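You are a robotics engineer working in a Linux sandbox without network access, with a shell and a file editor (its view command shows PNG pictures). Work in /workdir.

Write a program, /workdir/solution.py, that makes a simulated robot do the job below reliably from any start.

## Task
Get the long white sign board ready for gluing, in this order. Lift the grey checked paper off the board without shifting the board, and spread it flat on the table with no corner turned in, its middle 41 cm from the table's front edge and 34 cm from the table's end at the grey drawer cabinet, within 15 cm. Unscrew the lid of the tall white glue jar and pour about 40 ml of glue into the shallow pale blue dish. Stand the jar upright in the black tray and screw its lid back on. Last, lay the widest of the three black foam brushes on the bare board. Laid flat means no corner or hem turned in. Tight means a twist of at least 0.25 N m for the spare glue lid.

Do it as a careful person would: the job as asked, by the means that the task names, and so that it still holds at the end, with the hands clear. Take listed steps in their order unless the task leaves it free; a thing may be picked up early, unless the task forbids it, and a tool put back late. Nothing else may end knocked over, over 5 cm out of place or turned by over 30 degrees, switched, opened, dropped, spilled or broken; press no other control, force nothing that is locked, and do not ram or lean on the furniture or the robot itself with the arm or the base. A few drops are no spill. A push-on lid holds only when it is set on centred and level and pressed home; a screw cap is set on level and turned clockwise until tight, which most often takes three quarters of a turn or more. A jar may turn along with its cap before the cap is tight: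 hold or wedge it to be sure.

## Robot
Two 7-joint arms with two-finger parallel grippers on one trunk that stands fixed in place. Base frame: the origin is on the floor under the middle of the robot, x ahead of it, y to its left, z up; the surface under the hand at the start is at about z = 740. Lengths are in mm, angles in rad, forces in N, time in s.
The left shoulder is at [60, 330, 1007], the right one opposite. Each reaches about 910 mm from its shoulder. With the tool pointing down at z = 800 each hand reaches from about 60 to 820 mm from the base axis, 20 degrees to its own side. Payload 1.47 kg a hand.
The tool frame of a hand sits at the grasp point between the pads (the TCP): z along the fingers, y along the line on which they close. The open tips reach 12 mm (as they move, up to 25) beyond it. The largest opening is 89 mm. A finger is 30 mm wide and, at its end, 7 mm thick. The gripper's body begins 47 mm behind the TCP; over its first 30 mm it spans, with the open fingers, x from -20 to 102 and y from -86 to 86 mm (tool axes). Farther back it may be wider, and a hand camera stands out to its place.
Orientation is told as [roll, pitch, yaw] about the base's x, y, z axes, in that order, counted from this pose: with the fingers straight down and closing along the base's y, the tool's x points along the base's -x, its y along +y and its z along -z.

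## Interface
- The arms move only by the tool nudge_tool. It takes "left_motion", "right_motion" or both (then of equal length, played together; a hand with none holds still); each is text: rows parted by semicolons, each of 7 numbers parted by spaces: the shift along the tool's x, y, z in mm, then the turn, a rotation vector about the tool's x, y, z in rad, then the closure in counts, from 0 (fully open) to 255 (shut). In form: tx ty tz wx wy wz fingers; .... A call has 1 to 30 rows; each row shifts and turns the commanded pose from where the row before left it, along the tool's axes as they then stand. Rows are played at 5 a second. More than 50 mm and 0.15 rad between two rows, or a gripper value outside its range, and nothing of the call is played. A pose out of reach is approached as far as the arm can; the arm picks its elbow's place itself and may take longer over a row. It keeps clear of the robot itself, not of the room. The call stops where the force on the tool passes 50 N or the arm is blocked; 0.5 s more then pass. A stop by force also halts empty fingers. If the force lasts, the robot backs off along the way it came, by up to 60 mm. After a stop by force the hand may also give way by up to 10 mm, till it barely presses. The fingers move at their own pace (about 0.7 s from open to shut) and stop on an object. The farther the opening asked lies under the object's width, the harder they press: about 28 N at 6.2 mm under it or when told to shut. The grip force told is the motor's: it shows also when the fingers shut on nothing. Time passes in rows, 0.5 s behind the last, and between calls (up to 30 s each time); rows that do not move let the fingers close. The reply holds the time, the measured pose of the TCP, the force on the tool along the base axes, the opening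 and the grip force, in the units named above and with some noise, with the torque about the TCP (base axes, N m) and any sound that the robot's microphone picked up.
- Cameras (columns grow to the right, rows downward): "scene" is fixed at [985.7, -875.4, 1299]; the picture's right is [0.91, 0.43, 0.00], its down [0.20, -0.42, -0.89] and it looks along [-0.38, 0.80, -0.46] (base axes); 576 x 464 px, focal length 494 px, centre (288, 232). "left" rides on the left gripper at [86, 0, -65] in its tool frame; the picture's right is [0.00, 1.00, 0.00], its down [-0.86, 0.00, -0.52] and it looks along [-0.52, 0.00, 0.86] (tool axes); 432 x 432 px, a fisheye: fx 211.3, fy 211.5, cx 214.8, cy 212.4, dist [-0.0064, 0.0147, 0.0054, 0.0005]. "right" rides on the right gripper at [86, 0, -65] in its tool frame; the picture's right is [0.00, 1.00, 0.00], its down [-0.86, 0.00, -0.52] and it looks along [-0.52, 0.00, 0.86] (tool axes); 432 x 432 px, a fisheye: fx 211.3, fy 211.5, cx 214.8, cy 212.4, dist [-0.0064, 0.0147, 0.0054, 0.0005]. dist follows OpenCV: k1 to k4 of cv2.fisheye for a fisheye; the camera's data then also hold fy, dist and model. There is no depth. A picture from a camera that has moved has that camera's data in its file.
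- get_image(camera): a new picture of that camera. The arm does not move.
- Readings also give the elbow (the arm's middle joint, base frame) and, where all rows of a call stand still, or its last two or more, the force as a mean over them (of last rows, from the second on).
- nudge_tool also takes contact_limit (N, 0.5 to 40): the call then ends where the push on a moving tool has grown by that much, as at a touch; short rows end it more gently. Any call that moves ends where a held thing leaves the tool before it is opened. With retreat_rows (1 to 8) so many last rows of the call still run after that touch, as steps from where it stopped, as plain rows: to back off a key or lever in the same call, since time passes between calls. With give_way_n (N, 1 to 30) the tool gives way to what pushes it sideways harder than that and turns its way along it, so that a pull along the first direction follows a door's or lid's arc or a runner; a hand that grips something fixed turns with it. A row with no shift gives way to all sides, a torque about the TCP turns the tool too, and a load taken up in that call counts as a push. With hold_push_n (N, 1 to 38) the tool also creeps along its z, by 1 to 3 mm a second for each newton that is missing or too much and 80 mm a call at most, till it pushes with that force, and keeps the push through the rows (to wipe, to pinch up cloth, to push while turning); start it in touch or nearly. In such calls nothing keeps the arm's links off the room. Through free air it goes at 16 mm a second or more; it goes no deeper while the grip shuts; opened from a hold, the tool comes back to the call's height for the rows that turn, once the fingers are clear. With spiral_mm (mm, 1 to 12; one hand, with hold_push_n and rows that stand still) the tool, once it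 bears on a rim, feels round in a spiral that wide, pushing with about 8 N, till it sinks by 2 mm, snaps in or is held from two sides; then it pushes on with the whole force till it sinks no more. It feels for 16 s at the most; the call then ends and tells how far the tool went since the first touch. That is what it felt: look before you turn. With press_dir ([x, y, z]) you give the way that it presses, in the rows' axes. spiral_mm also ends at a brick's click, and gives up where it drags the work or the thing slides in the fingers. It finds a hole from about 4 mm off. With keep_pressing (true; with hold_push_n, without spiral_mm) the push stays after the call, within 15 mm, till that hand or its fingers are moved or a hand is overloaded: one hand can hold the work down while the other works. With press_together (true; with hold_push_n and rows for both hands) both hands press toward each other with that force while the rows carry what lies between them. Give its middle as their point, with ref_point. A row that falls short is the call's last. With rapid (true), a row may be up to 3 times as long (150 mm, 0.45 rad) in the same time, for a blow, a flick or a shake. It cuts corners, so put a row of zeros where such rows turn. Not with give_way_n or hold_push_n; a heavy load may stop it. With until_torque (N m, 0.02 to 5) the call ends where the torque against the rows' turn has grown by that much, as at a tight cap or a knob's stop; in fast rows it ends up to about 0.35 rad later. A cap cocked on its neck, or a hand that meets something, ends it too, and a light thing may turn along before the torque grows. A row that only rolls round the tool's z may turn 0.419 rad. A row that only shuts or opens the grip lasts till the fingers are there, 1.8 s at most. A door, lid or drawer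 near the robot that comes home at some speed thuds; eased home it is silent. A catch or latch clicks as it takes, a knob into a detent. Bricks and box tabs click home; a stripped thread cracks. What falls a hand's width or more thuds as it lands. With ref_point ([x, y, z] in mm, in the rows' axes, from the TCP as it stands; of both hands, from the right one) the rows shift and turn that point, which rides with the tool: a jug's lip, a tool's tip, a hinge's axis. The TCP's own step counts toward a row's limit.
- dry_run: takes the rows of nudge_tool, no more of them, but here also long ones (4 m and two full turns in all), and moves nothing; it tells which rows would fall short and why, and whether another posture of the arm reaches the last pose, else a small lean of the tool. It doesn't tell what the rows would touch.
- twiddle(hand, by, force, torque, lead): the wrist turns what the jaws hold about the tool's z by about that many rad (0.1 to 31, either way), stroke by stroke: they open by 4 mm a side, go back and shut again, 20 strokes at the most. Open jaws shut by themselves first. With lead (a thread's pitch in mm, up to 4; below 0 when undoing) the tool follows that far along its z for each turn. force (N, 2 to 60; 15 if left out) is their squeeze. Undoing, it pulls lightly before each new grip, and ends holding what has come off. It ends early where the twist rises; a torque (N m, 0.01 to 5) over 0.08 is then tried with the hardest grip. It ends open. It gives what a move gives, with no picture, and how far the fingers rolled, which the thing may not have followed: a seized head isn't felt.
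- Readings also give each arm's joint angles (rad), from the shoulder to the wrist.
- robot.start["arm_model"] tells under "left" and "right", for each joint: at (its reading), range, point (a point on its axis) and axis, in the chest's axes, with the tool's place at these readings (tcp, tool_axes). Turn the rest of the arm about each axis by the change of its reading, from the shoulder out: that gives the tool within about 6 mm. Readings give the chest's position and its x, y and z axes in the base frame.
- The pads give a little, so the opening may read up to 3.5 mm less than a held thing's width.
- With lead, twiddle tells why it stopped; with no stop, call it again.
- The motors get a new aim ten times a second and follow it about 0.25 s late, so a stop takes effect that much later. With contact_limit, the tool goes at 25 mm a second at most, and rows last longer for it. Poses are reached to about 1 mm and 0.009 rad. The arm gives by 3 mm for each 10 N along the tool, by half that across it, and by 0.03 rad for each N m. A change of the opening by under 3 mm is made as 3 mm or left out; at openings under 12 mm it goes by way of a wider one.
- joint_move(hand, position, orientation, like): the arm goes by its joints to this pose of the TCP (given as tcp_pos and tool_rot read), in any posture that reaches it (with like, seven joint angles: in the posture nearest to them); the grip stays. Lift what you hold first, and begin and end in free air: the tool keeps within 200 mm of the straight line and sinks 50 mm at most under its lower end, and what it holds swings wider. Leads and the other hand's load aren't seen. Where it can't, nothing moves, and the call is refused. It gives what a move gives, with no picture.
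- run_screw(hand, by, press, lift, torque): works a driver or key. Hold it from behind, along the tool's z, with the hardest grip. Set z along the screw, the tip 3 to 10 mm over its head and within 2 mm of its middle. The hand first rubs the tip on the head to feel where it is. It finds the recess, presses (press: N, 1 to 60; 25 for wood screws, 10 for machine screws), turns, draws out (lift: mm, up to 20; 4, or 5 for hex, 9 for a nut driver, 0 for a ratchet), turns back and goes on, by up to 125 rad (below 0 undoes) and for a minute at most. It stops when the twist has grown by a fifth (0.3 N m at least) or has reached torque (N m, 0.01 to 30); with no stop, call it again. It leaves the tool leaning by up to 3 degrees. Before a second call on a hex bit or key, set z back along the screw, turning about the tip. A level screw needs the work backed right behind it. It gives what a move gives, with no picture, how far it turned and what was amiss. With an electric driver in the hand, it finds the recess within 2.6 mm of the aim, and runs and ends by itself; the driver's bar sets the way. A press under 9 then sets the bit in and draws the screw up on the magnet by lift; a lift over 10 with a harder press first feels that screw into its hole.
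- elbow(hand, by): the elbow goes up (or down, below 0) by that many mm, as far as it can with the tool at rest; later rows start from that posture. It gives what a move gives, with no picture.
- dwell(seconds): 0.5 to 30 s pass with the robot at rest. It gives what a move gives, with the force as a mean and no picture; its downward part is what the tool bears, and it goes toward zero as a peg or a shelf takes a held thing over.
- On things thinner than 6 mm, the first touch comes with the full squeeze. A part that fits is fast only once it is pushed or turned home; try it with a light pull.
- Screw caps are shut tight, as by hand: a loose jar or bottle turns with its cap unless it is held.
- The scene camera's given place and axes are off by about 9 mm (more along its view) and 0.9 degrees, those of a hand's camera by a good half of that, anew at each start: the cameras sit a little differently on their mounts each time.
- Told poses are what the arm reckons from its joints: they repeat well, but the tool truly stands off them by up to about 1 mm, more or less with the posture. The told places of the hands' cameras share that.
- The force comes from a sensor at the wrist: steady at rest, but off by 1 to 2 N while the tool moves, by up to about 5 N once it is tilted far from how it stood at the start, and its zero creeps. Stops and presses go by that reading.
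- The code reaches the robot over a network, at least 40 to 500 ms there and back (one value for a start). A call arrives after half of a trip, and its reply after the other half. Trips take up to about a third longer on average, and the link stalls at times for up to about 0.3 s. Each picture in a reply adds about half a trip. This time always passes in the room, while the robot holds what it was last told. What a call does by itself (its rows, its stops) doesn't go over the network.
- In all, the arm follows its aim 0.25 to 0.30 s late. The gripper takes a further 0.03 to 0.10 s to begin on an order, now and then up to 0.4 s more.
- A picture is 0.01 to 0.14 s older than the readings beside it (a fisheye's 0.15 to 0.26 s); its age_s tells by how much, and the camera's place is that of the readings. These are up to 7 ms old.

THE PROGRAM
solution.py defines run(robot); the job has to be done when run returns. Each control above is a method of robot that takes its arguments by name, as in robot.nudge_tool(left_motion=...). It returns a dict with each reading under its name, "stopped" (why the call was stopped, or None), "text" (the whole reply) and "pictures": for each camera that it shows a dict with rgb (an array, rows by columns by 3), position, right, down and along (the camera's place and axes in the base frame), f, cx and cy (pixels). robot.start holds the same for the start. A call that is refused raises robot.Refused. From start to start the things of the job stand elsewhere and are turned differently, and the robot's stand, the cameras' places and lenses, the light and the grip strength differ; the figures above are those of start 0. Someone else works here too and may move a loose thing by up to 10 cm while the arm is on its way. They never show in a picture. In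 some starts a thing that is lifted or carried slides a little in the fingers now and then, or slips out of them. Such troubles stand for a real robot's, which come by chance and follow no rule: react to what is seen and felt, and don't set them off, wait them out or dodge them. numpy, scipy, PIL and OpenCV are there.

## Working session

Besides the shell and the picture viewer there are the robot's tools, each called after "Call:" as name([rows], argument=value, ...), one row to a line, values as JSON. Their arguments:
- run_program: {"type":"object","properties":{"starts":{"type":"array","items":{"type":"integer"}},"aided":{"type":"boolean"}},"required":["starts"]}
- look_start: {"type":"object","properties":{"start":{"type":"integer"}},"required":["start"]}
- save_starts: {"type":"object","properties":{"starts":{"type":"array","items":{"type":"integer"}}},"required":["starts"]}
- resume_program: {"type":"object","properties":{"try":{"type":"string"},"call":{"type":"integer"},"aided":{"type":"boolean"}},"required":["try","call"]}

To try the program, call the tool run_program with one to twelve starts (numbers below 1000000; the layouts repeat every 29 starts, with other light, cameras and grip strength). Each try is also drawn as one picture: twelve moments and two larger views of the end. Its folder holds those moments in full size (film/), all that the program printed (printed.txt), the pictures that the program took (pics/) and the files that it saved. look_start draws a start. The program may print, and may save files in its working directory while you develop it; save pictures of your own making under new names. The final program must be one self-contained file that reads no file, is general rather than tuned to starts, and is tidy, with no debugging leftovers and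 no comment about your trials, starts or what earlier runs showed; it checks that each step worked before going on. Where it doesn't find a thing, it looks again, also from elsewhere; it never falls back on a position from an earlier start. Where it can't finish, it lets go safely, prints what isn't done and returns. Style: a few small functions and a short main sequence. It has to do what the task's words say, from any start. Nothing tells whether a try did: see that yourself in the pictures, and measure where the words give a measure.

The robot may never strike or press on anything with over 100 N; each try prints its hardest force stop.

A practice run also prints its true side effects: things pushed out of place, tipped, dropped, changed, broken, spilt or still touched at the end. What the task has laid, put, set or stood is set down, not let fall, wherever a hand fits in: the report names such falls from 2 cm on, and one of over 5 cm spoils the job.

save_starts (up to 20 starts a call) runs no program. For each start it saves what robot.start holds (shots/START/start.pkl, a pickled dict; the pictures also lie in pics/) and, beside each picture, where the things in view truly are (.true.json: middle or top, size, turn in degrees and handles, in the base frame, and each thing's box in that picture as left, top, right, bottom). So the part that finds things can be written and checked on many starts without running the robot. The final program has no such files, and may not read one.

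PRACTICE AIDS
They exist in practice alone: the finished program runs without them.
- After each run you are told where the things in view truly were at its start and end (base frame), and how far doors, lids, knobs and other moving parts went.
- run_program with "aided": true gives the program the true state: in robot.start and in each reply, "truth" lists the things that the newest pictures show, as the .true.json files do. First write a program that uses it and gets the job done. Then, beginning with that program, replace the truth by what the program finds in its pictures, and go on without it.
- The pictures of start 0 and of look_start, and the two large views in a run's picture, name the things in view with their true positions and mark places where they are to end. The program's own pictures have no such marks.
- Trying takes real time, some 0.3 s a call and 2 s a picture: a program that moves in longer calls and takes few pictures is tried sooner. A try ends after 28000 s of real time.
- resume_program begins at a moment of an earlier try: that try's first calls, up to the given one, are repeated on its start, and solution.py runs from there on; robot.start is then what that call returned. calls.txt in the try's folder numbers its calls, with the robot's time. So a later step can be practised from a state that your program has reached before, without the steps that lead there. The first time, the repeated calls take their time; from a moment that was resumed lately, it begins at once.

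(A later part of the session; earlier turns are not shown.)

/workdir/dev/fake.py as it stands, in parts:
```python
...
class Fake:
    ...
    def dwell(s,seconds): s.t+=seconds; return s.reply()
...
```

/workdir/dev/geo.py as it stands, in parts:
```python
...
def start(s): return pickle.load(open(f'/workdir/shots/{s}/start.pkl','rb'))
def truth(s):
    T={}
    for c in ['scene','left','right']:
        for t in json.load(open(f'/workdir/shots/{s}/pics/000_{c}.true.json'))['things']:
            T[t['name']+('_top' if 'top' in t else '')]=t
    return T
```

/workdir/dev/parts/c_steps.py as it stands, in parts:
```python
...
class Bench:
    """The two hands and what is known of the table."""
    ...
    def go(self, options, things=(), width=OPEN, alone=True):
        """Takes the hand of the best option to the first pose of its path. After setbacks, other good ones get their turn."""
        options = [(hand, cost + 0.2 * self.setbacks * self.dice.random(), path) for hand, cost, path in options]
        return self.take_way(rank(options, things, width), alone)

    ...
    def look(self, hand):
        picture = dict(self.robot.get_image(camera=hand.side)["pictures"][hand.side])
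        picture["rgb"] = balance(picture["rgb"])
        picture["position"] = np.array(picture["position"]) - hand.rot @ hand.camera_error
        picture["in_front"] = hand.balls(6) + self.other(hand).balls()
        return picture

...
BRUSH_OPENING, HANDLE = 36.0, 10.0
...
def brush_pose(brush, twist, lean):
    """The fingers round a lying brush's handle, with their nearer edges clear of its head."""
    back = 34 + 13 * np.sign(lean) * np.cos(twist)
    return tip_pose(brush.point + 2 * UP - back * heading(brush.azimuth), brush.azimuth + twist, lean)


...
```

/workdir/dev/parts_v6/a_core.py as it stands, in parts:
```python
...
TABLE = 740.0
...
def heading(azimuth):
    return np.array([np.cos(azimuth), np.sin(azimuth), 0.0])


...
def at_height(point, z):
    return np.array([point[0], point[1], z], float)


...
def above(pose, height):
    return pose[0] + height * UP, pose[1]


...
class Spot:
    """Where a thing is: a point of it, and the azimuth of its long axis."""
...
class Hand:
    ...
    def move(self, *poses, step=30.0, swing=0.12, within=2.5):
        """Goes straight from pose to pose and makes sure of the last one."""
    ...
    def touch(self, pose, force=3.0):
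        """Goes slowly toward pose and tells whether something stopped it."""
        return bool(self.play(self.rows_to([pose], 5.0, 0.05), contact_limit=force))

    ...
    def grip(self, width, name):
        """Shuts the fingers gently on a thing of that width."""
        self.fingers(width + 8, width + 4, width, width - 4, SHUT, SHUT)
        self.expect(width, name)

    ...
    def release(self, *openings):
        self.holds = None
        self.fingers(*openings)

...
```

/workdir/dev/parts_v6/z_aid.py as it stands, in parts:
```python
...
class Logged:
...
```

```bash
cd /workdir/dev; tail -c +29001 parts/c_steps.py; cat build.sh; cat parts/z_aid.py parts/x_quiet.py parts/x_paper.py
```

```text
e("the jar does not come to stand")
    bench.spots["jar"] = Spot(foot)
    holder.release(58, 62, 66)
    holder.move(stand, within=0.7)
    holder.grip(2 * JAR_RADIUS - 1, "jar")
    holder.carry("jar")
    return True


# ---------------------------------------------------------------- brush

BRUSH_OPENING, HANDLE = 36.0, 10.0
BRUSH_SHAPE = np.vstack([patch((-100, 0), (-5, 5), 10), patch((0, 65), (-25, 25), 5)])


def brush_pose(brush, twist, lean):
    """The fingers round a lying brush's handle, with their nearer edges clear of its head."""
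    back = 34 + 13 * np.sign(lean) * np.cos(twist)
    return tip_pose(brush.point + 2 * UP - back * heading(brush.azimuth), brush.azimuth + twist, lean)


def brush_outline(brush):
    return brush.point[:2] + BRUSH_SHAPE @ turn(-brush.azimuth * UP)[:2, :2]


def steady_tray(bench, hand):
    """The other hand presses on the jar in the tray, so that a brush caught under the tray's rim does not lift them."""
    other, top = bench.other(hand), bench.spots["jar"].point + LID_ON_JAR * UP
    poses = [(lean, tip_pose(top, azimuth, -lean)) for lean in (0, 0.3, 0.6) for azimuth in ALL_ROUND]
    in_the_way = [[*centre[:2], radius + 25, centre[2] + 130] for centre, radius in hand.balls()]
    ways = rank([(other, lean, [above(pose, 100), pose]) for lean, pose in poses], in_the_way, SHUT)
    log(bench, "steady", len(ways), ways and ways[0][1][1][1][:, 2])  # AID
    if ways:
        pose = bench.take_way(ways, alone=False)[1][1]
        bench.confirm(other, "jar")
        other.opening = SHUT
        other.move(above(pose, 15))
        other.touch(above(pose, -10))
        other.fingers(SHUT, SHUT, SHUT, hold_push_n=10, keep_pressing=True, press_dir=(other.rot.T @ -UP).tolist())


def lay_options(hand, take, brush, board):
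    """The ways within reach to lay a brush on the board, once it is gripped in the pose take."""
    options = []
    for way, skew, along, sway in itertools.product((0, np.pi), (0, -0.4, 0.4, -0.75, 0.75), (-130, -65, 0, 65, 130), (0, -0.3, 0.3)):
        azimuth = board.azimuth + way + skew
        neck = at_height(board.point, BOARD_TOP) + along * heading(board.azimuth) + 12 * heading(azimuth)
        swing = turn(sway * heading(azimuth)) @ turn((azimuth - brush.azimuth) * UP)
        lay = neck + swing @ (take[0] - brush.point), swing @ take[1]
        if hand.arm.excess(above(lay, 60)) < -10:
            options.append((hand, abs(skew) + 2 * abs(sway) + abs(along) / 500, [above(lay, 60), lay]))
    return options


def take_options(bench, brush, board, at_tray):
    """The ways to grip the brush that get it to the board; at the tray they leave the jar to the other hand."""
    options = []
    for hand, flip, twist, lean in itertools.product(bench.hands, (0, np.pi), (0, -0.25, 0.25), (0, 0.3, 0.5)):
        take = brush_pose(brush, flip + twist, lean)
        crossing = at_tray and hand.sign * (take[0] - bench.spots["jar"].point)[1] < 0
        costs = [option[1] for option in lay_options(hand, take, brush, board)]
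        if len(costs) > 3:
            options.append((hand, lean + 3 * abs(twist) + min(costs) + 2 * crossing, [above(take, 130), take]))
    return options


def clear_of_tray(bench, take):
    """The pose that sets the gripped brush back on the table a little way from the tray."""
    outline = brush_outline(bench.spots["brush"])
    shift = max((35 * heading(azimuth) for azimuth in ALL_ROUND), key=lambda shift: bench.gap(outline + shift[:2], "tray", "dish"))
    return take[0] + shift, take[1]


def put_brush(bench, hand, lay):
    """Lowers the brush slowly till it lies flat, and lets go."""
    bench.spots["brush"] = Spot(at_height(lay[0], TABLE))
    for force in (2, 5):
        if hand.p[2] > lay[0][2] + 5:
            hand.touch(above(lay, -8), force)
    log(bench, "brush down", hand.width, hand.p - lay[0])  # AID
    hand.release(30, 30, 30)
    hand.move((hand.p - 40 * hand.rot[:, 2], hand.rot), step=8)


def move_brush(bench):
    """Lays the brush on the board unless that is done. One that lies against the tray is first moved clear of it."""
    board, brush = bench.locate("board", 400), bench.locate("brush")
    if bench.brush_laid and board.outside(brush_outline(brush), BOARD_SIZE).max() < 12:
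        return True
    brush.point[2] = BOARD_TOP if board.outside(brush.point, BOARD_SIZE) < 0 else TABLE
    at_tray = bench.gap(brush_outline(brush), "tray") < 6
    hand, (lift, take) = bench.go(take_options(bench, brush, board, at_tray), bench.things(), BRUSH_OPENING)
    lays = lay_options(hand, take, brush, board)
    take = take[0] + at_height(bench.confirm(hand, "brush").point - brush.point, 0), take[1]
    hand.opening, bench.brush_laid = BRUSH_OPENING, False
    hand.move(above(take, 20))
    hand.touch(take)
    hand.grip(HANDLE, "brush")
    log(bench, "brush gap", hand.side, bench.gap(brush_outline(brush), "tray"))  # AID
    if at_tray and bench.setbacks < 2:
        steady_tray(bench, hand)
    hand.carry("brush")
    hand.move(lift, step=12)
    if at_tray:
        lay = clear_of_tray(bench, take)
        hand.move(above(lay, 110), above(lay, 75), step=12)
    else:
        lay = bench.go(lays, bench.things(), HANDLE)[1][1]
    put_brush(bench, hand, lay)
    bench.brush_laid = not at_tray


# ---------------------------------------------------------------- the job

def look_round(bench):
    bench.survey("corner", "paper", "tray", "dish", "jar", "brush")
    bench.spots["board"] = bench.spots["paper"]
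    return True


def in_the_air(bench, hand):
    """Whether the hand bears a load that does not stand on anything."""
    standing = hand is bench.holder and hand.holds == "jar" and hand.p[2] < TRAY_FLOOR + HOLD_HEIGHT + 3
    return hand.holds and not standing


def set_down(bench, hand):
    """Lowers any load onto the bare table, lets go and takes the hand up."""
    if in_the_air(bench, hand):
        place = next(bench.free_places(hand.p, 40), hand.p)
        hand.move((at_height(place, hand.p[2]), hand.rot), step=14)
        hand.touch(raised(hand.pose, TABLE + 15), 2)
        bench.spots[hand.holds] = Spot(at_height(place, TABLE))
    if hand.width > 0.7 and hand.p[2] < TRAVEL - 25:
        hand.release(*np.linspace(hand.width + 4, min(hand.width + 34, OPEN), 4))
    hand.rise()


def step_back(bench):
    """Frees the hands for a new attempt; only the loose lid and the lifted open jar stay in them."""
    for hand in sorted(bench.hands, key=lambda hand: hand is bench.holder):
        if not (bench.jar_open and in_the_air(bench, hand)):
            set_down(bench, hand)
        if hand in bench.free_hands():
            bench.park(hand)


def insist(bench, step, tries=7):
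    """Repeats a step till it reports that its work is done."""
    bench.setbacks, mishap = 0, None
    for _ in range(tries):
        try:
            if mishap:
                step_back(bench)
            if isinstance(mishap, Dropped) and mishap.name == "lid" and not bench.holder.holds:
                bench.jar_open = not lid_fell_back(bench)
            mishap = None
            if step(bench):
                return
        except (Trouble, bench.robot.Refused) as trouble:
            log(bench, "TROUBLE " + step.__name__, str(trouble)[:200])  # AID
            bench.setbacks, mishap = bench.setbacks + 1, trouble
            if isinstance(trouble, Dropped):
                bench.spots[trouble.name] = Spot(at_height(trouble.point, TABLE))
    raise Trouble(mishap or "it does not stay as it should")


def let_go(bench):
    """Leaves both hands empty and clear of the table."""
    for hand in sorted(bench.hands, key=lambda hand: hand is bench.holder):
        try:
            set_down(bench, hand)
            bench.park(hand)
        except (Trouble, bench.robot.Refused) as trouble:
            print("The %s hand is not clear: %s" % (hand.side, trouble))


STEPS = ((look_round, "find the things"), (move_paper, "spread the paper on the table"), (open_jar, "unscrew the lid"),
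         (pour, "pour the glue"), (stand_jar, "stand the jar in the tray"), (screw_on, "screw the lid on"),
         (move_brush, "lay the brush on the board"))


def run(robot):
    robot = Logged(robot)  # AID
    bench = Bench(robot)
    for index, (step, _) in enumerate(STEPS):
        if step.__name__ in SKIP: continue  # AID
        try:
            insist(bench, step)
        except Trouble as trouble:
            print("Not done (%s): %s." % (trouble, ", ".join(words for _, words in STEPS[index:])))
            break
    let_go(bench)
#!/bin/bash
cd /workdir/dev/parts
if [ "$1" = truth ]; then cat a_core.py b_vision.py b_truth.py c_steps.py z_aid.py $2 > /workdir/solution.py; else cat a_core.py b_vision.py c_steps.py z_aid.py $2 > /workdir/solution.py; fi
python3 -m py_compile /workdir/solution.py


WATCHED = ("long gingham paper", "long sign board", "spare glue jar", "spare glue lid", "glue dish", "black drip tray", "wide foam brush")


class Logged:
    def __init__(s, robot):
        s.r = robot; s.start = robot.start; s.Refused = robot.Refused; s.now = 0.0; s.n = 0; s.last = {}; s.truth = {}
    def tell(s, *names):
        for n in names:
            t = s.truth.get(n, {}); print('      true', n, t.get('centre'), t.get('yaw'), t.get('tilt'), t.get('foot_top_z'))
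    def miss(s, name, spot):
        if spot is None: return name + ':NONE'
        t = s.truth.get(dict(paper=WATCHED[0], board=WATCHED[1], jar=WATCHED[2], lid=WATCHED[3], dish=WATCHED[4], tray=WATCHED[5], brush=WATCHED[6]).get(name))
        if t is None: return '%s@(%.0f %.0f)' % (name, *spot.point[:2])
        c = np.array(t['centre']) + (45 * heading(np.radians(t['yaw'])) if name == 'brush' else 0)
        return '%s(%+.1f %+.1f)' % (name, *(spot.point - c)[:2])
    def __getattr__(s, name):
        f = getattr(s.r, name)
        def call(**kw):
            reply = f(**kw); s.n += 1; s.now = reply.get('time_s', s.now)
            st = reply.get('stopped')
            if st and 'changed by as much' not in st and 'torque grew' not in st: print('   call', s.n, name, 'STOP', st[:200])
            for k, v in reply.items():
                if 'sound' in k or 'hear' in k or 'micro' in k: print('   call', s.n, k, v)
            for t in (reply.get('truth') or []) if 'left_tcp_pos' in reply else []:
                if t['name'] in WATCHED and 'centre' in t:
                    s.truth[t['name']] = t
                    c = np.array(t['centre']); now = [c]
                    for side in ('left', 'right'):
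                        rot = Rotation.from_euler("xyz", reply[side + "_tool_rot"]).as_matrix() @ STRAIGHT_DOWN
                        now.append((c - reply[side + '_tcp_pos']) @ rot)
                    old = s.last.get(t['name']); s.last[t['name']] = now
                    if old is not None and min(np.linalg.norm(a - b) for a, b in zip(old, now)) > (60 if 'paper' in t['name'] else 2.5):
                        k = 1 + (np.linalg.norm(now[2]) < np.linalg.norm(now[1]))
                        print('   call %d %s MOVED %s' % (s.n, name, t['name']), old[0], '->', c, 'tilt', t.get('tilt'), 'in hand', np.round(old[k], 0), '->', np.round(now[k], 0))
            return reply
        return call
SKIP=()

import builtins
def print(*a, **k):
    text = " ".join(str(v) for v in a)
    with open("log.txt", "a") as f: f.write(text + "\n")
    if any(w in text for w in ("TROUBLE", "STOP", "Not done", "not clear", "heard", "PAPER")) and "it sank" not in text: builtins.print(text[:150])

def show(robot, tag):
    for t in robot.get_image(camera="scene")["truth"]:
        if "paper" in t["name"]:
            c = np.array(t["own_corners"]); print(tag, t["lies_open"], "top", t["top_z"], np.linalg.norm((c - np.roll(c, 1, 0))[:, :2], axis=1).round().astype(int), c[:, 2])
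_log = log
def log(bench, tag, *v):
    if tag == "let go": return show(bench.robot, "   PAPER")
    if tag == "glance":
        v = v[1:]; bench.robot.buf = bench.robot.__dict__.get("buf", "") + " %s %.2f" % (v[0], v[1]); return
    if bench.robot.__dict__.get("buf"): print("      saw" + bench.robot.buf); bench.robot.buf = ""
    _log(bench, tag, *v)
```

```bash
cd /workdir/runs; ls -d 067*; cat 067_start96/log.txt | cut -c1-260 | tail -50; ls 067_start96/pics | tail -80 | grep png | tr '\n' ' '
```

```text
067_start67
067_start87
067_start88
067_start90
067_start91
067_start92
067_start96
067_start99
   PAPER 0.99 top 767.0 [280 150 279 133] [740. 740. 743. 741.]
      saw paper(+0.6 +7.9) 0.90 board(+9.0 -1.3) 1.00
 100.6 #37 hold plan right 0.59 1.9 [0. 0. 0.]
      saw jar(+10.1 -0.7) 0.94 jar(+8.6 -0.9) 1.07 jar(+3.3 +7.6) 1.10
 125.6 #45 calibrated [ 3.45 -9.26 -4.36] [0.01] jar(-1.0 -0.9)
      saw jar(-0.3 -2.0) 1.15
 161.6 #61 pull 0 50.4 [ 2.58 -0.06 -2.45] 849.5
 175.6 #64 pull 3 50.8 [ 2.84 -0.09 -2.28] 850.4
 180.3 #65 pull 4 50.8 [ 2.91 -0.58 -2.48] 850.6
 189.6 #67 pull 6 49.6 [ 2.58 -0.25 -2.15] 851.3
 194.3 #68 pull 7 50.4 [ 2.31  0.16 -0.27] 853.4
 198.2 #70 lid way 480 235 885.0 196.73
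 209.8 #75 lid laid [ 80.53 115.56  24.1 ]
      saw dish(-3.1 -2.3) 0.74
 269.4 #116 puddle 72 7.88 (22.0, 52.0, 0.57)
 277.3 #119 puddle 81.32 22.54 (37.4, 52.1, 0.57)
 283.7 #122 puddle 45 21.9 (36.9, 52.1, 0.59)
   call 123 nudge_tool MOVED spare glue jar [485. -76. 844.] -> [510. -69. 838.] tilt 3 in hand [-9.  0. 13.] -> [-13.  -0.  12.]
 286.9 #123 TROUBLE pour there is too little glue in the dish
      saw dish:NONE 0.30 dish:NONE 0.22 dish:NONE 0.33
 321.1 #143 survey [0.31] dish:NONE
 330.6 #149 survey [0.23] dish:NONE
 340.9 #155 survey [0.26] dish:NONE
 340.9 #155 TROUBLE pour the dish is not to be seen
      saw dish:NONE 0.29 dish:NONE 0.25 dish:NONE 0.34
 378.1 #173 survey [0.29] dish:NONE
 387.6 #179 survey [0.22] dish:NONE
 397.3 #185 survey [0.28] dish:NONE
 397.3 #185 TROUBLE pour the dish is not to be seen
      saw dish:NONE 0.17 dish:NONE 0.23 dish:NONE 0.33
 428.0 #203 survey [0.29] dish:NONE
 439.0 #209 survey [0.23] dish:NONE
 449.5 #215 survey [0.26] dish:NONE
 449.5 #215 TROUBLE pour the dish is not to be seen
      saw dish:NONE 0.29 dish:NONE 0.21 dish:NONE 0.35
 488.9 #233 survey [0.29] dish:NONE
 500.2 #239 survey [0.22] dish:NONE
 511.4 #245 survey [0.25] dish:NONE
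 511.4 #245 TROUBLE pour the dish is not to be seen
      saw dish:NONE 0.29 dish:NONE 0.23 dish:NONE 0.36
 550.3 #262 survey [0.3] dish:NONE
 560.9 #268 survey [0.2] dish:NONE
 571.2 #274 survey [0.25] dish:NONE
 571.2 #274 TROUBLE pour the dish is not to be seen
      saw dish:NONE 0.30 dish:NONE 0.23 dish:NONE 0.29
 605.8 #292 survey [0.29] dish:NONE
 616.4 #298 survey [0.22] dish:NONE
 627.2 #304 survey [0.27] dish:NONE
 627.2 #304 TROUBLE pour the dish is not to be seen
Not done (the dish is not to be seen): pour the glue, stand the jar in the tray, screw the lid on, lay the brush on the board.
244_left.png 246_left.png 248_left.png 250_left.png 256_left.png 260_left.png 263_left.png 266_left.png 268_left.png 270_left.png 272_left.png 274_left.png 276_left.png 278_left.png 281_left.png 283_left.png 288_left.png 291_left.png 295_left.png 297_left.png 299_left.png 301_left.png 303_left.png 305_left.png 307_left.png 310_left.png 312_left.png 314_left.png 319_left.png 323_left.png 327_left.png 329_left.png 331_left.png 333_left.png 335_left.png 337_left.png 339_left.png 341_left.png 343_left.png 345_left.png 
```

```bash
cd /workdir/runs; cat 067_start99/log.txt | cut -c1-260 | tail -40; ls 067_start99/pics | grep png | tail -30 | tr '\n' ' '; ls /workdir/dev
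```

```text
 292.5 #136 puddle 45 44.44 (42.4, 51.4, 0.73)
      saw tray(-0.3 +0.9) 0.89 jar(-0.1 +0.2) 1.01
 328.8 #152 lid way 24 17 885.0 168.4
      saw lid(-0.2 +1.0) 1.09
 331.6 #154 TROUBLE screw_on the lid is not where it was
      saw lid(+0.1 +0.5) 1.14 jar(-0.2 +1.0) 1.01
 352.4 #167 hold plan left 0.76 -1.5 [0. 0. 0.]
      saw jar(-0.8 +0.3) 1.05 jar(-0.2 +0.7) 0.99 jar(+0.2 +0.4) 1.00
 358.7 #173 calibrated [-2.94  0.58 -4.16] [0.21] jar(+0.1 +1.2)
      saw jar(+0.2 +0.0) 1.00
 381.9 #182 lid way 24 18 885.0 164.76
      saw lid(+0.0 +0.5) 1.09
 404.9 #195 lid set 8.3 [-0.31  0.29 -0.5 ]
 459.3 #218 screw 6.29 854.4 50.4 [-0.02  0.02  0.46]
      true spare glue lid [305.0, -185.0, 837.0] -9.0 0 [830.0, 845.0]
   call 240 nudge_tool MOVED spare glue jar [ 305. -185.  792.] -> [ 306. -181.  792.] tilt 0 in hand [70. 87. -2.] -> [70. 92. -1.]
   call 240 nudge_tool MOVED black drip tray [ 305. -187.  748.] -> [ 305. -183.  748.] tilt 0 in hand [57. 85. 40.] -> [58. 90. 41.]
   call 240 nudge_tool MOVED spare glue lid [ 305. -185.  836.] -> [ 306. -181.  836.] tilt 0 in hand [ 83.  87. -44.] -> [ 83.  92. -44.]
      saw board(+2.7 +2.7) 1.00 brush(-6.0 +1.9) 0.96 brush(-6.2 +1.0) 0.96
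 505.7 #240 brush gap right 1.42
 505.7 #240 steady 5 [-0.28 -0.49 -0.83]
      saw jar(+1.8 +6.9) 0.85
 523.0 #248 brush down 10.1 [-0.64  0.07  0.04]
   call 249 nudge_tool MOVED wide foam brush [ 369. -322.  745.] -> [ 359. -320.  786.] tilt 31 in hand [-19.   1.  20.] -> [  3.  -1. -16.]
   call 250 nudge_tool MOVED wide foam brush [ 359. -320.  786.] -> [ 334. -313.  816.] tilt 56 in hand [  3.  -1. -16.] -> [37. -1.  3.]
   call 251 nudge_tool MOVED wide foam brush [ 334. -313.  816.] -> [ 331. -317.  816.] tilt 58 in hand [37. -1.  3.] -> [39. -6.  3.]
   call 254 nudge_tool MOVED wide foam brush [ 331. -316.  816.] -> [ 324. -312.  822.] tilt 64 in hand [39. -5.  3.] -> [ -1.  -3. 155.]
      saw board(+1.2 -0.4) 1.03 brush:NONE 0.58 brush(-8.5 +47.5) 0.62 brush(+27.3 -23.1) 0.83
 561.8 #266 TROUBLE move_brush the brush is not where it was
      saw board(+1.0 -1.7) 1.01 brush(-9.4 +46.6) 0.66 brush(+28.7 -25.1) 0.83
 588.0 #278 TROUBLE move_brush the brush is not where it was
      saw board(+1.2 -0.6) 1.02 brush(-9.1 +45.6) 0.66 brush(+29.5 -28.1) 0.82
 616.2 #290 TROUBLE move_brush the brush is not where it was
      saw board(+0.7 -0.9) 1.05 brush(-8.4 +46.3) 0.65 brush(+27.6 -24.0) 0.83
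 645.8 #302 TROUBLE move_brush the brush is not where it was
      saw board(+10.9 -2.9) 1.00 brush(-8.2 +46.1) 0.66 brush(+27.6 -27.5) 0.83
 673.2 #315 TROUBLE move_brush the brush is not where it was
      saw board(+2.1 -0.9) 1.02 brush(-9.0 +46.9) 0.65 brush(+27.0 -23.7) 0.82
 702.5 #327 TROUBLE move_brush the brush is not where it was
Not done (the brush is not where it was): lay the brush on the board.
199_right.png 201_right.png 203_right.png 212_right.png 216_right.png 225_left.png 255_left.png 266_right.png 269_right.png 274_right.png 279_left.png 295_right.png 298_right.png 302_right.png 305_right.png 310_right.png 313_right.png 318_right.png 323_right.png 326_right.png 330_right.png 336_right.png 339_right.png 343_right.png 349_left.png 353_right.png 357_right.png 362_right.png 366_right.png 370_right.png build.sh
dbg1.py
dbg2.py
dbg3.py
dishv.py
e1.py
e10.py
e11.py
e12.py
e13.py
e14.py
e2.py
e3.py
e4.py
e5.py
e6.py
e7.py
e8.py
e9.py
ed.py
fake.py
fk.sh
geo.py
jarcurve.py
k.py
k2.py
k3.py
k4.py
lay.py
lib0.py
light.py
mkplans.py
mont.py
o.py
parts
parts_v1
parts_v2
parts_v3
parts_v4
parts_v5
parts_v6
summ.py
sv.py
t1.py
t10.py
t11.py
t12.py
t13.py
t14.py
t15.py
t16.py
t17.py
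t18.py
t19.py
t2.py
t20.py
t21.py
t22.py
t23.py
t24.py
t25.py
t3.py
t4.py
t5.py
t6.py
t7.py
t8.py
t9.py
vis.py
```

```bash
cd /workdir/runs; ls 067_start96/pics | grep png | tr '\n' ' ' | cut -c1-1500; echo; cat ../dev/mont.py; cat ../dev/lib0.py | head -60; cat ../dev/dishv.py | head -40; sed -n 235,256p 067_start99/calls.txt | cut -c1-330
```

```text
000_left.png 000_right.png 000_scene.png 002_right.png 005_left.png 007_right.png 010_right.png 012_left.png 015_left.png 020_right.png 024_right.png 038_scene.png 044_left.png 048_right.png 053_left.png 056_left.png 058_left.png 070_left.png 106_left.png 110_left.png 113_left.png 116_left.png 119_left.png 123_left.png 126_left.png 129_left.png 132_left.png 136_left.png 139_left.png 142_left.png 146_left.png 149_left.png 158_left.png 162_left.png 166_left.png 168_left.png 170_left.png 172_left.png 174_left.png 177_left.png 179_left.png 181_left.png 183_left.png 185_left.png 191_left.png 195_left.png 199_left.png 201_left.png 203_left.png 205_left.png 207_left.png 210_left.png 212_left.png 214_left.png 216_left.png 218_left.png 224_left.png 228_left.png 231_left.png 233_left.png 235_left.png 238_left.png 240_left.png 242_left.png 244_left.png 246_left.png 248_left.png 250_left.png 256_left.png 260_left.png 263_left.png 266_left.png 268_left.png 270_left.png 272_left.png 274_left.png 276_left.png 278_left.png 281_left.png 283_left.png 288_left.png 291_left.png 295_left.png 297_left.png 299_left.png 301_left.png 303_left.png 305_left.png 307_left.png 310_left.png 312_left.png 314_left.png 319_left.png 323_left.png 327_left.png 329_left.png 331_left.png 333_left.png 335_left.png 337_left.png 339_left.png 341_left.png 343_left.png 345_left.png 

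import sys,cv2,numpy as np
def mont(files,out,cols,scale=1.0,labels=None):
    ims=[]
    for i,f in enumerate(files):
        im=cv2.imread(f) if isinstance(f,str) else f.copy()
        if scale!=1: im=cv2.resize(im,None,fx=scale,fy=scale,interpolation=cv2.INTER_CUBIC if scale>1 else cv2.INTER_AREA)
        if labels is not None: cv2.putText(im,str(labels[i]),(4,18),cv2.FONT_HERSHEY_SIMPLEX,0.6,(0,0,255),2)
        ims.append(im)
    h=max(i.shape[0] for i in ims); w=max(i.shape[1] for i in ims)
    rows=(len(ims)+cols-1)//cols
    M=np.zeros((rows*h,cols*w,3),np.uint8)
    for k,im in enumerate(ims):
        M[k//cols*h:k//cols*h+im.shape[0],k%cols*w:k%cols*w+im.shape[1]]=im
    cv2.imwrite(out,M)
if __name__=='__main__':
    out,cols,scale=sys.argv[1],int(sys.argv[2]),float(sys.argv[3])
    fs=sys.argv[4:]
    mont(fs,out,cols,scale,[f.replace('/pics','').replace('.png','')[-22:] for f in fs])
import numpy as np, cv2, time
from scipy.spatial.transform import Rotation as Rot
DOWN=np.diag([-1.,1.,-1.])
def R_of(rpy): return Rot.from_euler('xyz',rpy).as_matrix()@DOWN
def rpy_of(R): return Rot.from_matrix(R@DOWN).as_euler('xyz')
def frame(z,x):
    z=np.array(z,float); z/=np.linalg.norm(z); x=np.array(x,float); x-=z*(x@z); x/=np.linalg.norm(x)
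    return np.column_stack([x,np.cross(z,x),z])
def turn(v): return Rot.from_rotvec(v).as_matrix()
def side(az,tilt):
    "camera on top"
    z=[np.cos(az)*np.cos(tilt),np.sin(az)*np.cos(tilt),-np.sin(tilt)]
    return frame(z,[np.cos(az)*np.sin(tilt),np.sin(az)*np.sin(tilt),np.cos(tilt)])
def down(yaw,lean=0.,az=0.):
    return turn(lean*np.array([np.sin(az),-np.cos(az),0]))@turn([0,0,yaw])@DOWN
def counts(w): return float(np.clip(np.interp(w,[0,9.9,18.9,36.8,54.1,72,88.8],[255,230,200,150,100,50,0]),0,255))
class Hand:
    def __init__(s,robot,name):
        s.robot=robot; s.name=name; s.take(robot.start); s.grip=counts(s.width) if robot.start[name+'_gripper_force']<3 else 255
    def take(s,r):
        n=s.name
        if n+'_tcp_pos' in r:
            s.p=np.array(r[n+'_tcp_pos']); s.R=R_of(r[n+'_tool_rot']); s.width=r[n+'_width']; s.F=np.array(r.get(n+'_mean force',r[n+'_ft_force'])); s.M=np.array(r[n+'_moment']); s.q=np.array(r[n+'_joint angles']); s.gf=r[n+'_gripper_force']
        s.last=r
        return r
    def rows(s,poses,step=40,ang=0.14):
        p,R=s.p,s.R; out=[]
        for P,Q,g in poses:
            P=np.array(P,float); w=Rot.from_matrix(R.T@Q).as_rotvec()
            n=max(1,int(np.ceil(max(np.linalg.norm(P-p)/step,np.linalg.norm(w)/ang))))
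            for k in range(n):
                Rk=R@turn(w*k/n); out.append([*(Rk.T@(P-p)/n),*(w/n),g])
            p,R=P,Q
        return out
    def play(s,rows,**kw):
        for i in range(0,len(rows),30):
            txt='; '.join(' '.join('%.4f'%v for v in r[:6])+' %.0f'%r[6] for r in rows[i:i+30])
            r=s.take(s.robot.nudge_tool(**{s.name+'_motion':txt},**kw))
            if r['stopped']: break
        return r
    def go(s,p=None,R=None,grip=None,step=40,ang=0.14,**kw):
        if grip is not None: s.grip=grip
        return s.play(s.rows([(s.p if p is None else p,s.R if R is None else R,s.grip)],step,ang),**kw)
    def jump(s,p,R,like=None):
        kw={} if like is None else {'like':[float(v) for v in like]}
        return s.take(s.robot.joint_move(hand=s.name,position=[float(v) for v in p],orientation=[float(v) for v in rpy_of(R)],**kw))
    def look(s): return s.robot.get_image(camera=s.name)['pictures'][s.name]
    def say(s,tag=''):
        r=s.last; print(tag,s.name,'t',r.get('time_s'),'p',s.p,'rpy',np.round(rpy_of(s.R),3),'F',s.F,'M',s.M,'w',s.width,'gf',s.gf,'q',np.round(s.q,2),'stop',r['stopped'])
def tr(r):
    t=r['truth']; t=t['things'] if isinstance(t,dict) and 'things' in t else t
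    return {x['name']+('_top' if 'top' in x else ''):x for x in t}
class Arm:
    def __init__(s,start,name):
        m=start['arm_model'][name]; s.name=name
        o=np.array(start['chest position']); 
        s.at=np.array(m['at']); s.lo,s.hi=np.array(m['range']).T
        s.pt=np.array(m['point'])+o; s.ax=np.array(m['axis']); s.ax/=np.linalg.norm(s.ax,axis=1)[:,None]
        s.tcp=np.array(m['tcp'])+o; s.R0=np.array(m['tool_axes']).T
        s.K=np.array([np.cross(np.eye(3),a) for a in s.ax]); s.K2=s.K@s.K
import sys,glob; sys.path.insert(0,'/workdir/dev')
from geo import *; from mont import mont
ims=[];lab=[]
for f in sorted(glob.glob('runs/020_start0/pics/*right.png'))+sorted(glob.glob('runs/021_start0/pics/*right.png')):
    c=loadcam(f); uv=project(c,np.array([480,-60,765.])); u,v=uv.astype(int)
    im=cv2.resize(c['rgb'][max(v-70,0):v+70,max(u-65,0):u+65],None,fx=2.3,fy=2.3,interpolation=cv2.INTER_CUBIC); ims.append(im[...,::-1].copy()); lab.append(f[5:8]+f[-14:-10])
mont(ims,'v/a.png',5,1,lab)
235 497.0 s joint_move
236 498.3 s nudge_tool
237 498.4 s get_image
238 501.5 s nudge_tool
239 503.2 s nudge_tool
240 505.7 s nudge_tool
241 508.8 s joint_move
242 508.9 s get_image
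243 510.9 s nudge_tool
244 512.7 s nudge_tool
245 514.0 s nudge_tool
246 516.8 s nudge_tool
247 518.9 s nudge_tool
248 523.0 s nudge_tool
249 524.4 s nudge_tool
250 526.1 s nudge_tool
251 528.6 s nudge_tool
252 530.3 s nudge_tool
253 534.0 s joint_move
254 536.1 s nudge_tool
255 537.5 s nudge_tool
256 541.8 s joint_move
```

```bash
cd /workdir/runs/067_start96/pics; python3 /workdir/dev/mont.py /workdir/v/a.png 4 0.9 106_left.png 142_left.png 146_left.png 149_left.png 158_left.png 162_left.png 166_left.png 168_left.png; cd ../../067_start99/pics;  python3 /workdir/dev/mont.py /workdir/v/b.png 3 1 269_right.png 274_right.png 279_left.png 295_right.png 298_right.png 302_right.png; ls /workdir/v/a.png /workdir/v/b.png
```

```text
/workdir/v/a.png
/workdir/v/b.png
```

View /workdir/v/a.png

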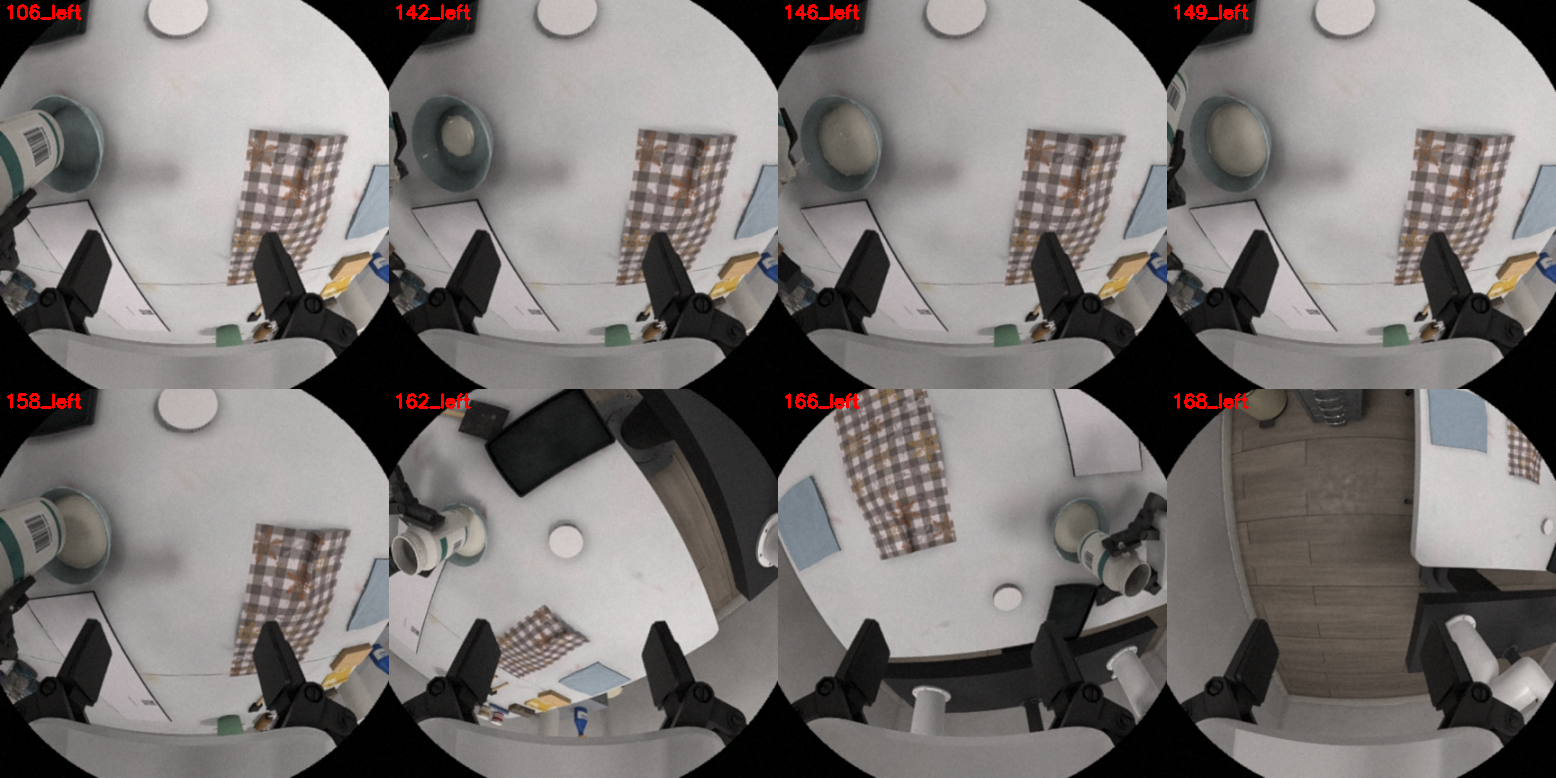

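View /workdir/v/b.png

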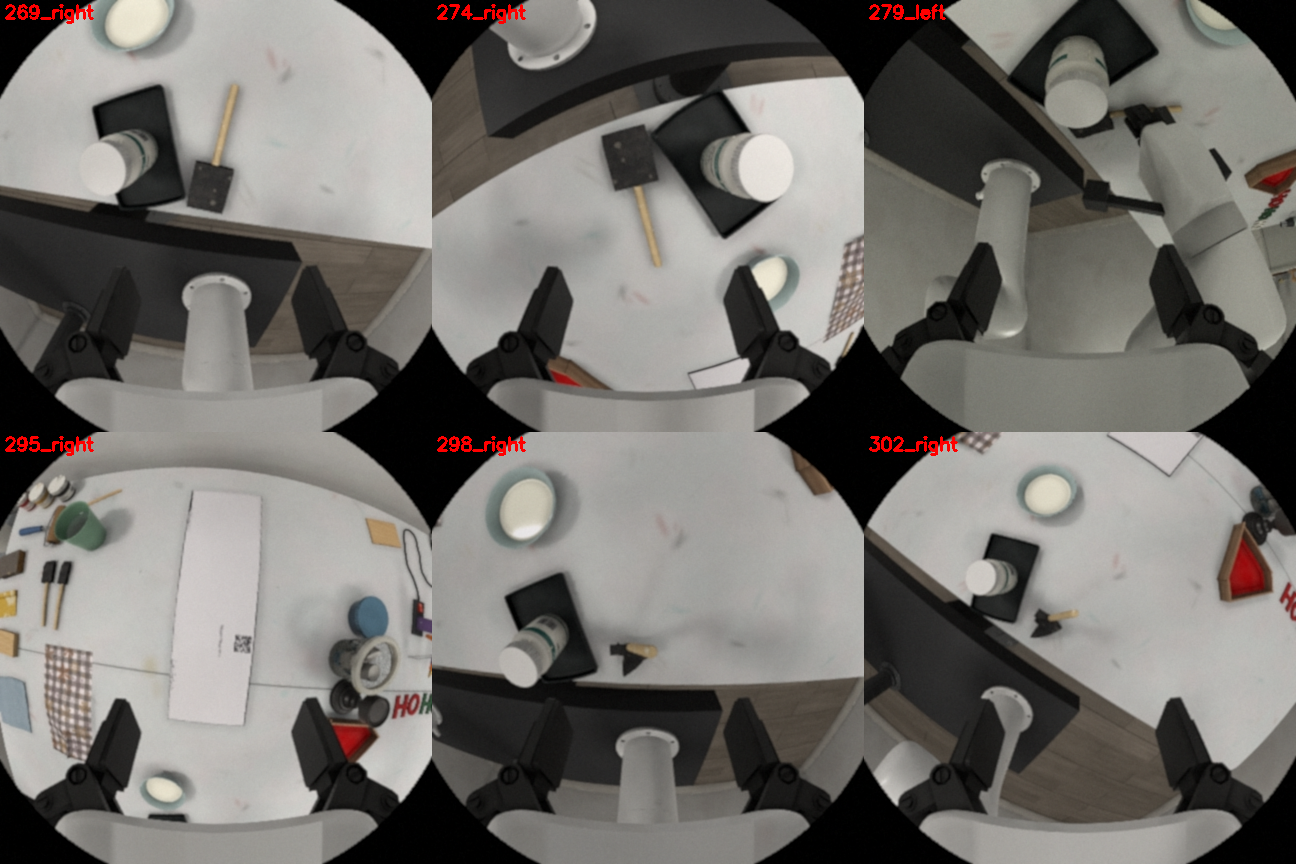

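```bash
cd /workdir/dev; cat parts/x_rel.py; cat geo.py | head -40
```

```text
def run(robot):
    robot = Logged(robot); b = Bench(robot); b.spots["corner"] = Spot(np.array([225., 510, 740])); robot.dwell(seconds=0.5)
    np.set_printoptions(precision=1, suppress=True, linewidth=200)
    import builtins; say = builtins.print
    globals()["print"] = lambda *a, **k: None
    def true():
        t = robot.truth["wide foam brush"]; az = np.radians(t["yaw"])
        return Spot(at_height(np.array(t["centre"]) + 45 * heading(az), TABLE), az), np.array(t["centre"]), t["tilt"]
    hand = b.hands[1]; b.look(hand); robot.get_image(camera="scene"); robot.dwell(seconds=0.5)
    brush = true()[0]
    b.go([(hand, 0, [above(brush_pose(brush, flip, 0), 130), brush_pose(brush, flip, 0)]) for flip in (0, np.pi)], [], BRUSH_OPENING); b.look(hand)
    flip = 0 if hand.rot[:, 0] @ heading(brush.azimuth) > 0 else np.pi
    say("flip", flip); rng = np.random.default_rng(1)
    for lean, depth, opens in [(0, -3, (15, 15, 15)), (0.3, -3, (15, 15, 15)), (0.3, -3, (30, 30, 30)), (0, 0, (30, 30, 30)), (0, 0, (15, 15, 15))]:
        for rep in range(6):
            brush = true()[0]; take = above(brush_pose(brush, flip, lean), depth)
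            take = take[0] + rng.uniform(-3, 3) * take[1][:, 1], take[1]
            hand.opening = BRUSH_OPENING; hand.move(above(take, 20)); hand.touch(take); hand.grip(HANDLE, "brush"); z0 = hand.p[2] - take[0][2]
            w = hand.width; t0 = true()[2]
            hand.move(above(take, 30), step=12); t1 = true()[2]
            hand.touch(above(take, -8), 2); z1 = hand.p[2] - take[0][2]; f = hand.feel()[2]; _, c0, t2 = true()
            hand.release(*opens); _, c1, t3 = true(); hand.opening = max(22.0, opens[-1])
            hand.move((hand.p - 30 * hand.rot[:, 2], hand.rot), step=8); _, c2, t4 = true()
            say(lean, depth, opens[0], "z %.1f %.1f w %.1f f %.1f" % (z0, z1, w, f), "tilts", t0, t1, t2, t3, t4, "moves", (c1 - c0) @ hand.rot, (c2 - c1) @ hand.rot)
import numpy as np, cv2, json, pickle
from scipy.spatial.transform import Rotation as Rot
DOWN=np.diag([-1.,1.,-1.])
def project(cam,P):
    P=np.asarray(P,float)-np.asarray(cam['position'])
    x,y,z=P@np.asarray(cam['right']),P@np.asarray(cam['down']),P@np.asarray(cam['along'])
    if 'dist' in cam:
        r=np.maximum(np.hypot(x,y),1e-9); t=np.arctan2(r,z); k=cam['dist']
        s=t*(1+k[0]*t**2+k[1]*t**4+k[2]*t**6+k[3]*t**8)/r
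        return np.stack([cam['cx']+cam['f']*s*x,cam['cy']+cam['fy']*s*y],-1)
    z=np.maximum(z,1e-6)
    return np.stack([cam['cx']+cam['f']*x/z,cam['cy']+cam['f']*y/z],-1)
def ortho(cam,x0,x1,y0,y1,z,res):
    # picture: up=+x, left=+y
    xs=np.arange(x1,x0,-res); ys=np.arange(y1,y0,-res)
    X,Y=np.meshgrid(xs,ys,indexing='ij')
    uv=project(cam,np.stack([X,Y,np.full_like(X,z)],-1)).astype(np.float32)
    return cv2.remap(cam['rgb'],uv[...,0],uv[...,1],cv2.INTER_LINEAR)
def loadcam(path):
    c=json.load(open(path.replace('.png','.json')))
    c={k:(np.array(v) if isinstance(v,list) else v) for k,v in c.items()}
    c['rgb']=cv2.imread(path)[...,::-1].copy(); return c
def start(s): return pickle.load(open(f'/workdir/shots/{s}/start.pkl','rb'))
def truth(s):
    T={}
    for c in ['scene','left','right']:
        for t in json.load(open(f'/workdir/shots/{s}/pics/000_{c}.true.json'))['things']:
            T[t['name']+('_top' if 'top' in t else '')]=t
    return T
```

```bash
cd /workdir/dev; cat > parts/x_rel2.py <<'EOF'

def run(robot):
    robot = Logged(robot); b = Bench(robot); b.spots["corner"] = Spot(np.array([225., 510, 740])); robot.dwell(seconds=0.5)
    np.set_printoptions(precision=1, suppress=True, linewidth=200)
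    import builtins; say = builtins.print
    globals()["print"] = lambda *a, **k: None
    def true():
        t = robot.truth["wide foam brush"]; az = np.radians(t["yaw"])
        return Spot(at_height(np.array(t["centre"]) + 45 * heading(az), TABLE), az), np.array(t["centre"]), t["tilt"]
    hand = b.hands[1]; b.look(hand); robot.get_image(camera="scene"); robot.dwell(seconds=0.5)
    brush, c, _ = true(); say("at", c, brush.azimuth)
    b.go([(hand, 0, [above(brush_pose(brush, flip, 0), 130), brush_pose(brush, flip, 0)]) for flip in (0,)], [], BRUSH_OPENING); b.look(hand)
    rng = np.random.default_rng(int(abs(robot.start["left_tcp_pos"][0] * 10)))
    for press in (False, True):
        for rep in range(8):
            brush, c, tilt = true(); take = brush_pose(brush, 0, 0)
            take = take[0] + 7 * heading(brush.azimuth) + rng.uniform(-2, 2) * take[1][:, 1], take[1]
            hand.opening = BRUSH_OPENING; hand.move(above(take, 20)); hand.touch(take); hand.grip(HANDLE, "brush"); z0 = hand.p[2] - take[0][2]
            w = hand.width; t0 = true()[2]
            hand.move(above(take, 130), step=12); t1 = true()[2]
            goal = np.array([369, -322, 0]) + rng.uniform(-8, 8, 3)
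            lay = take[0] + at_height(goal - c, 0), take[1]
            hand.move(above(lay, 110), above(lay, 75), step=12)
            hand.touch(above(lay, -8 if press else 3), 2); z1 = hand.p[2] - take[0][2]; _, c0, t2 = true()
            hand.release(30, 30, 30); _, c1, t3 = true()
            hand.move((hand.p - 40 * hand.rot[:, 2], hand.rot), step=8); _, c2, t4 = true()
            say(int(press), "z %.1f %.1f w %.1f" % (z0, z1, w), "tilts", t0, t1, t2, t3, t4, c0, "moves", (c1 - c0) @ hand.rot, (c2 - c1) @ hand.rot)
            if t4 > 20: return
EOF
bash build.sh dev "x_rel2.py"
```

```text
(no output)
```

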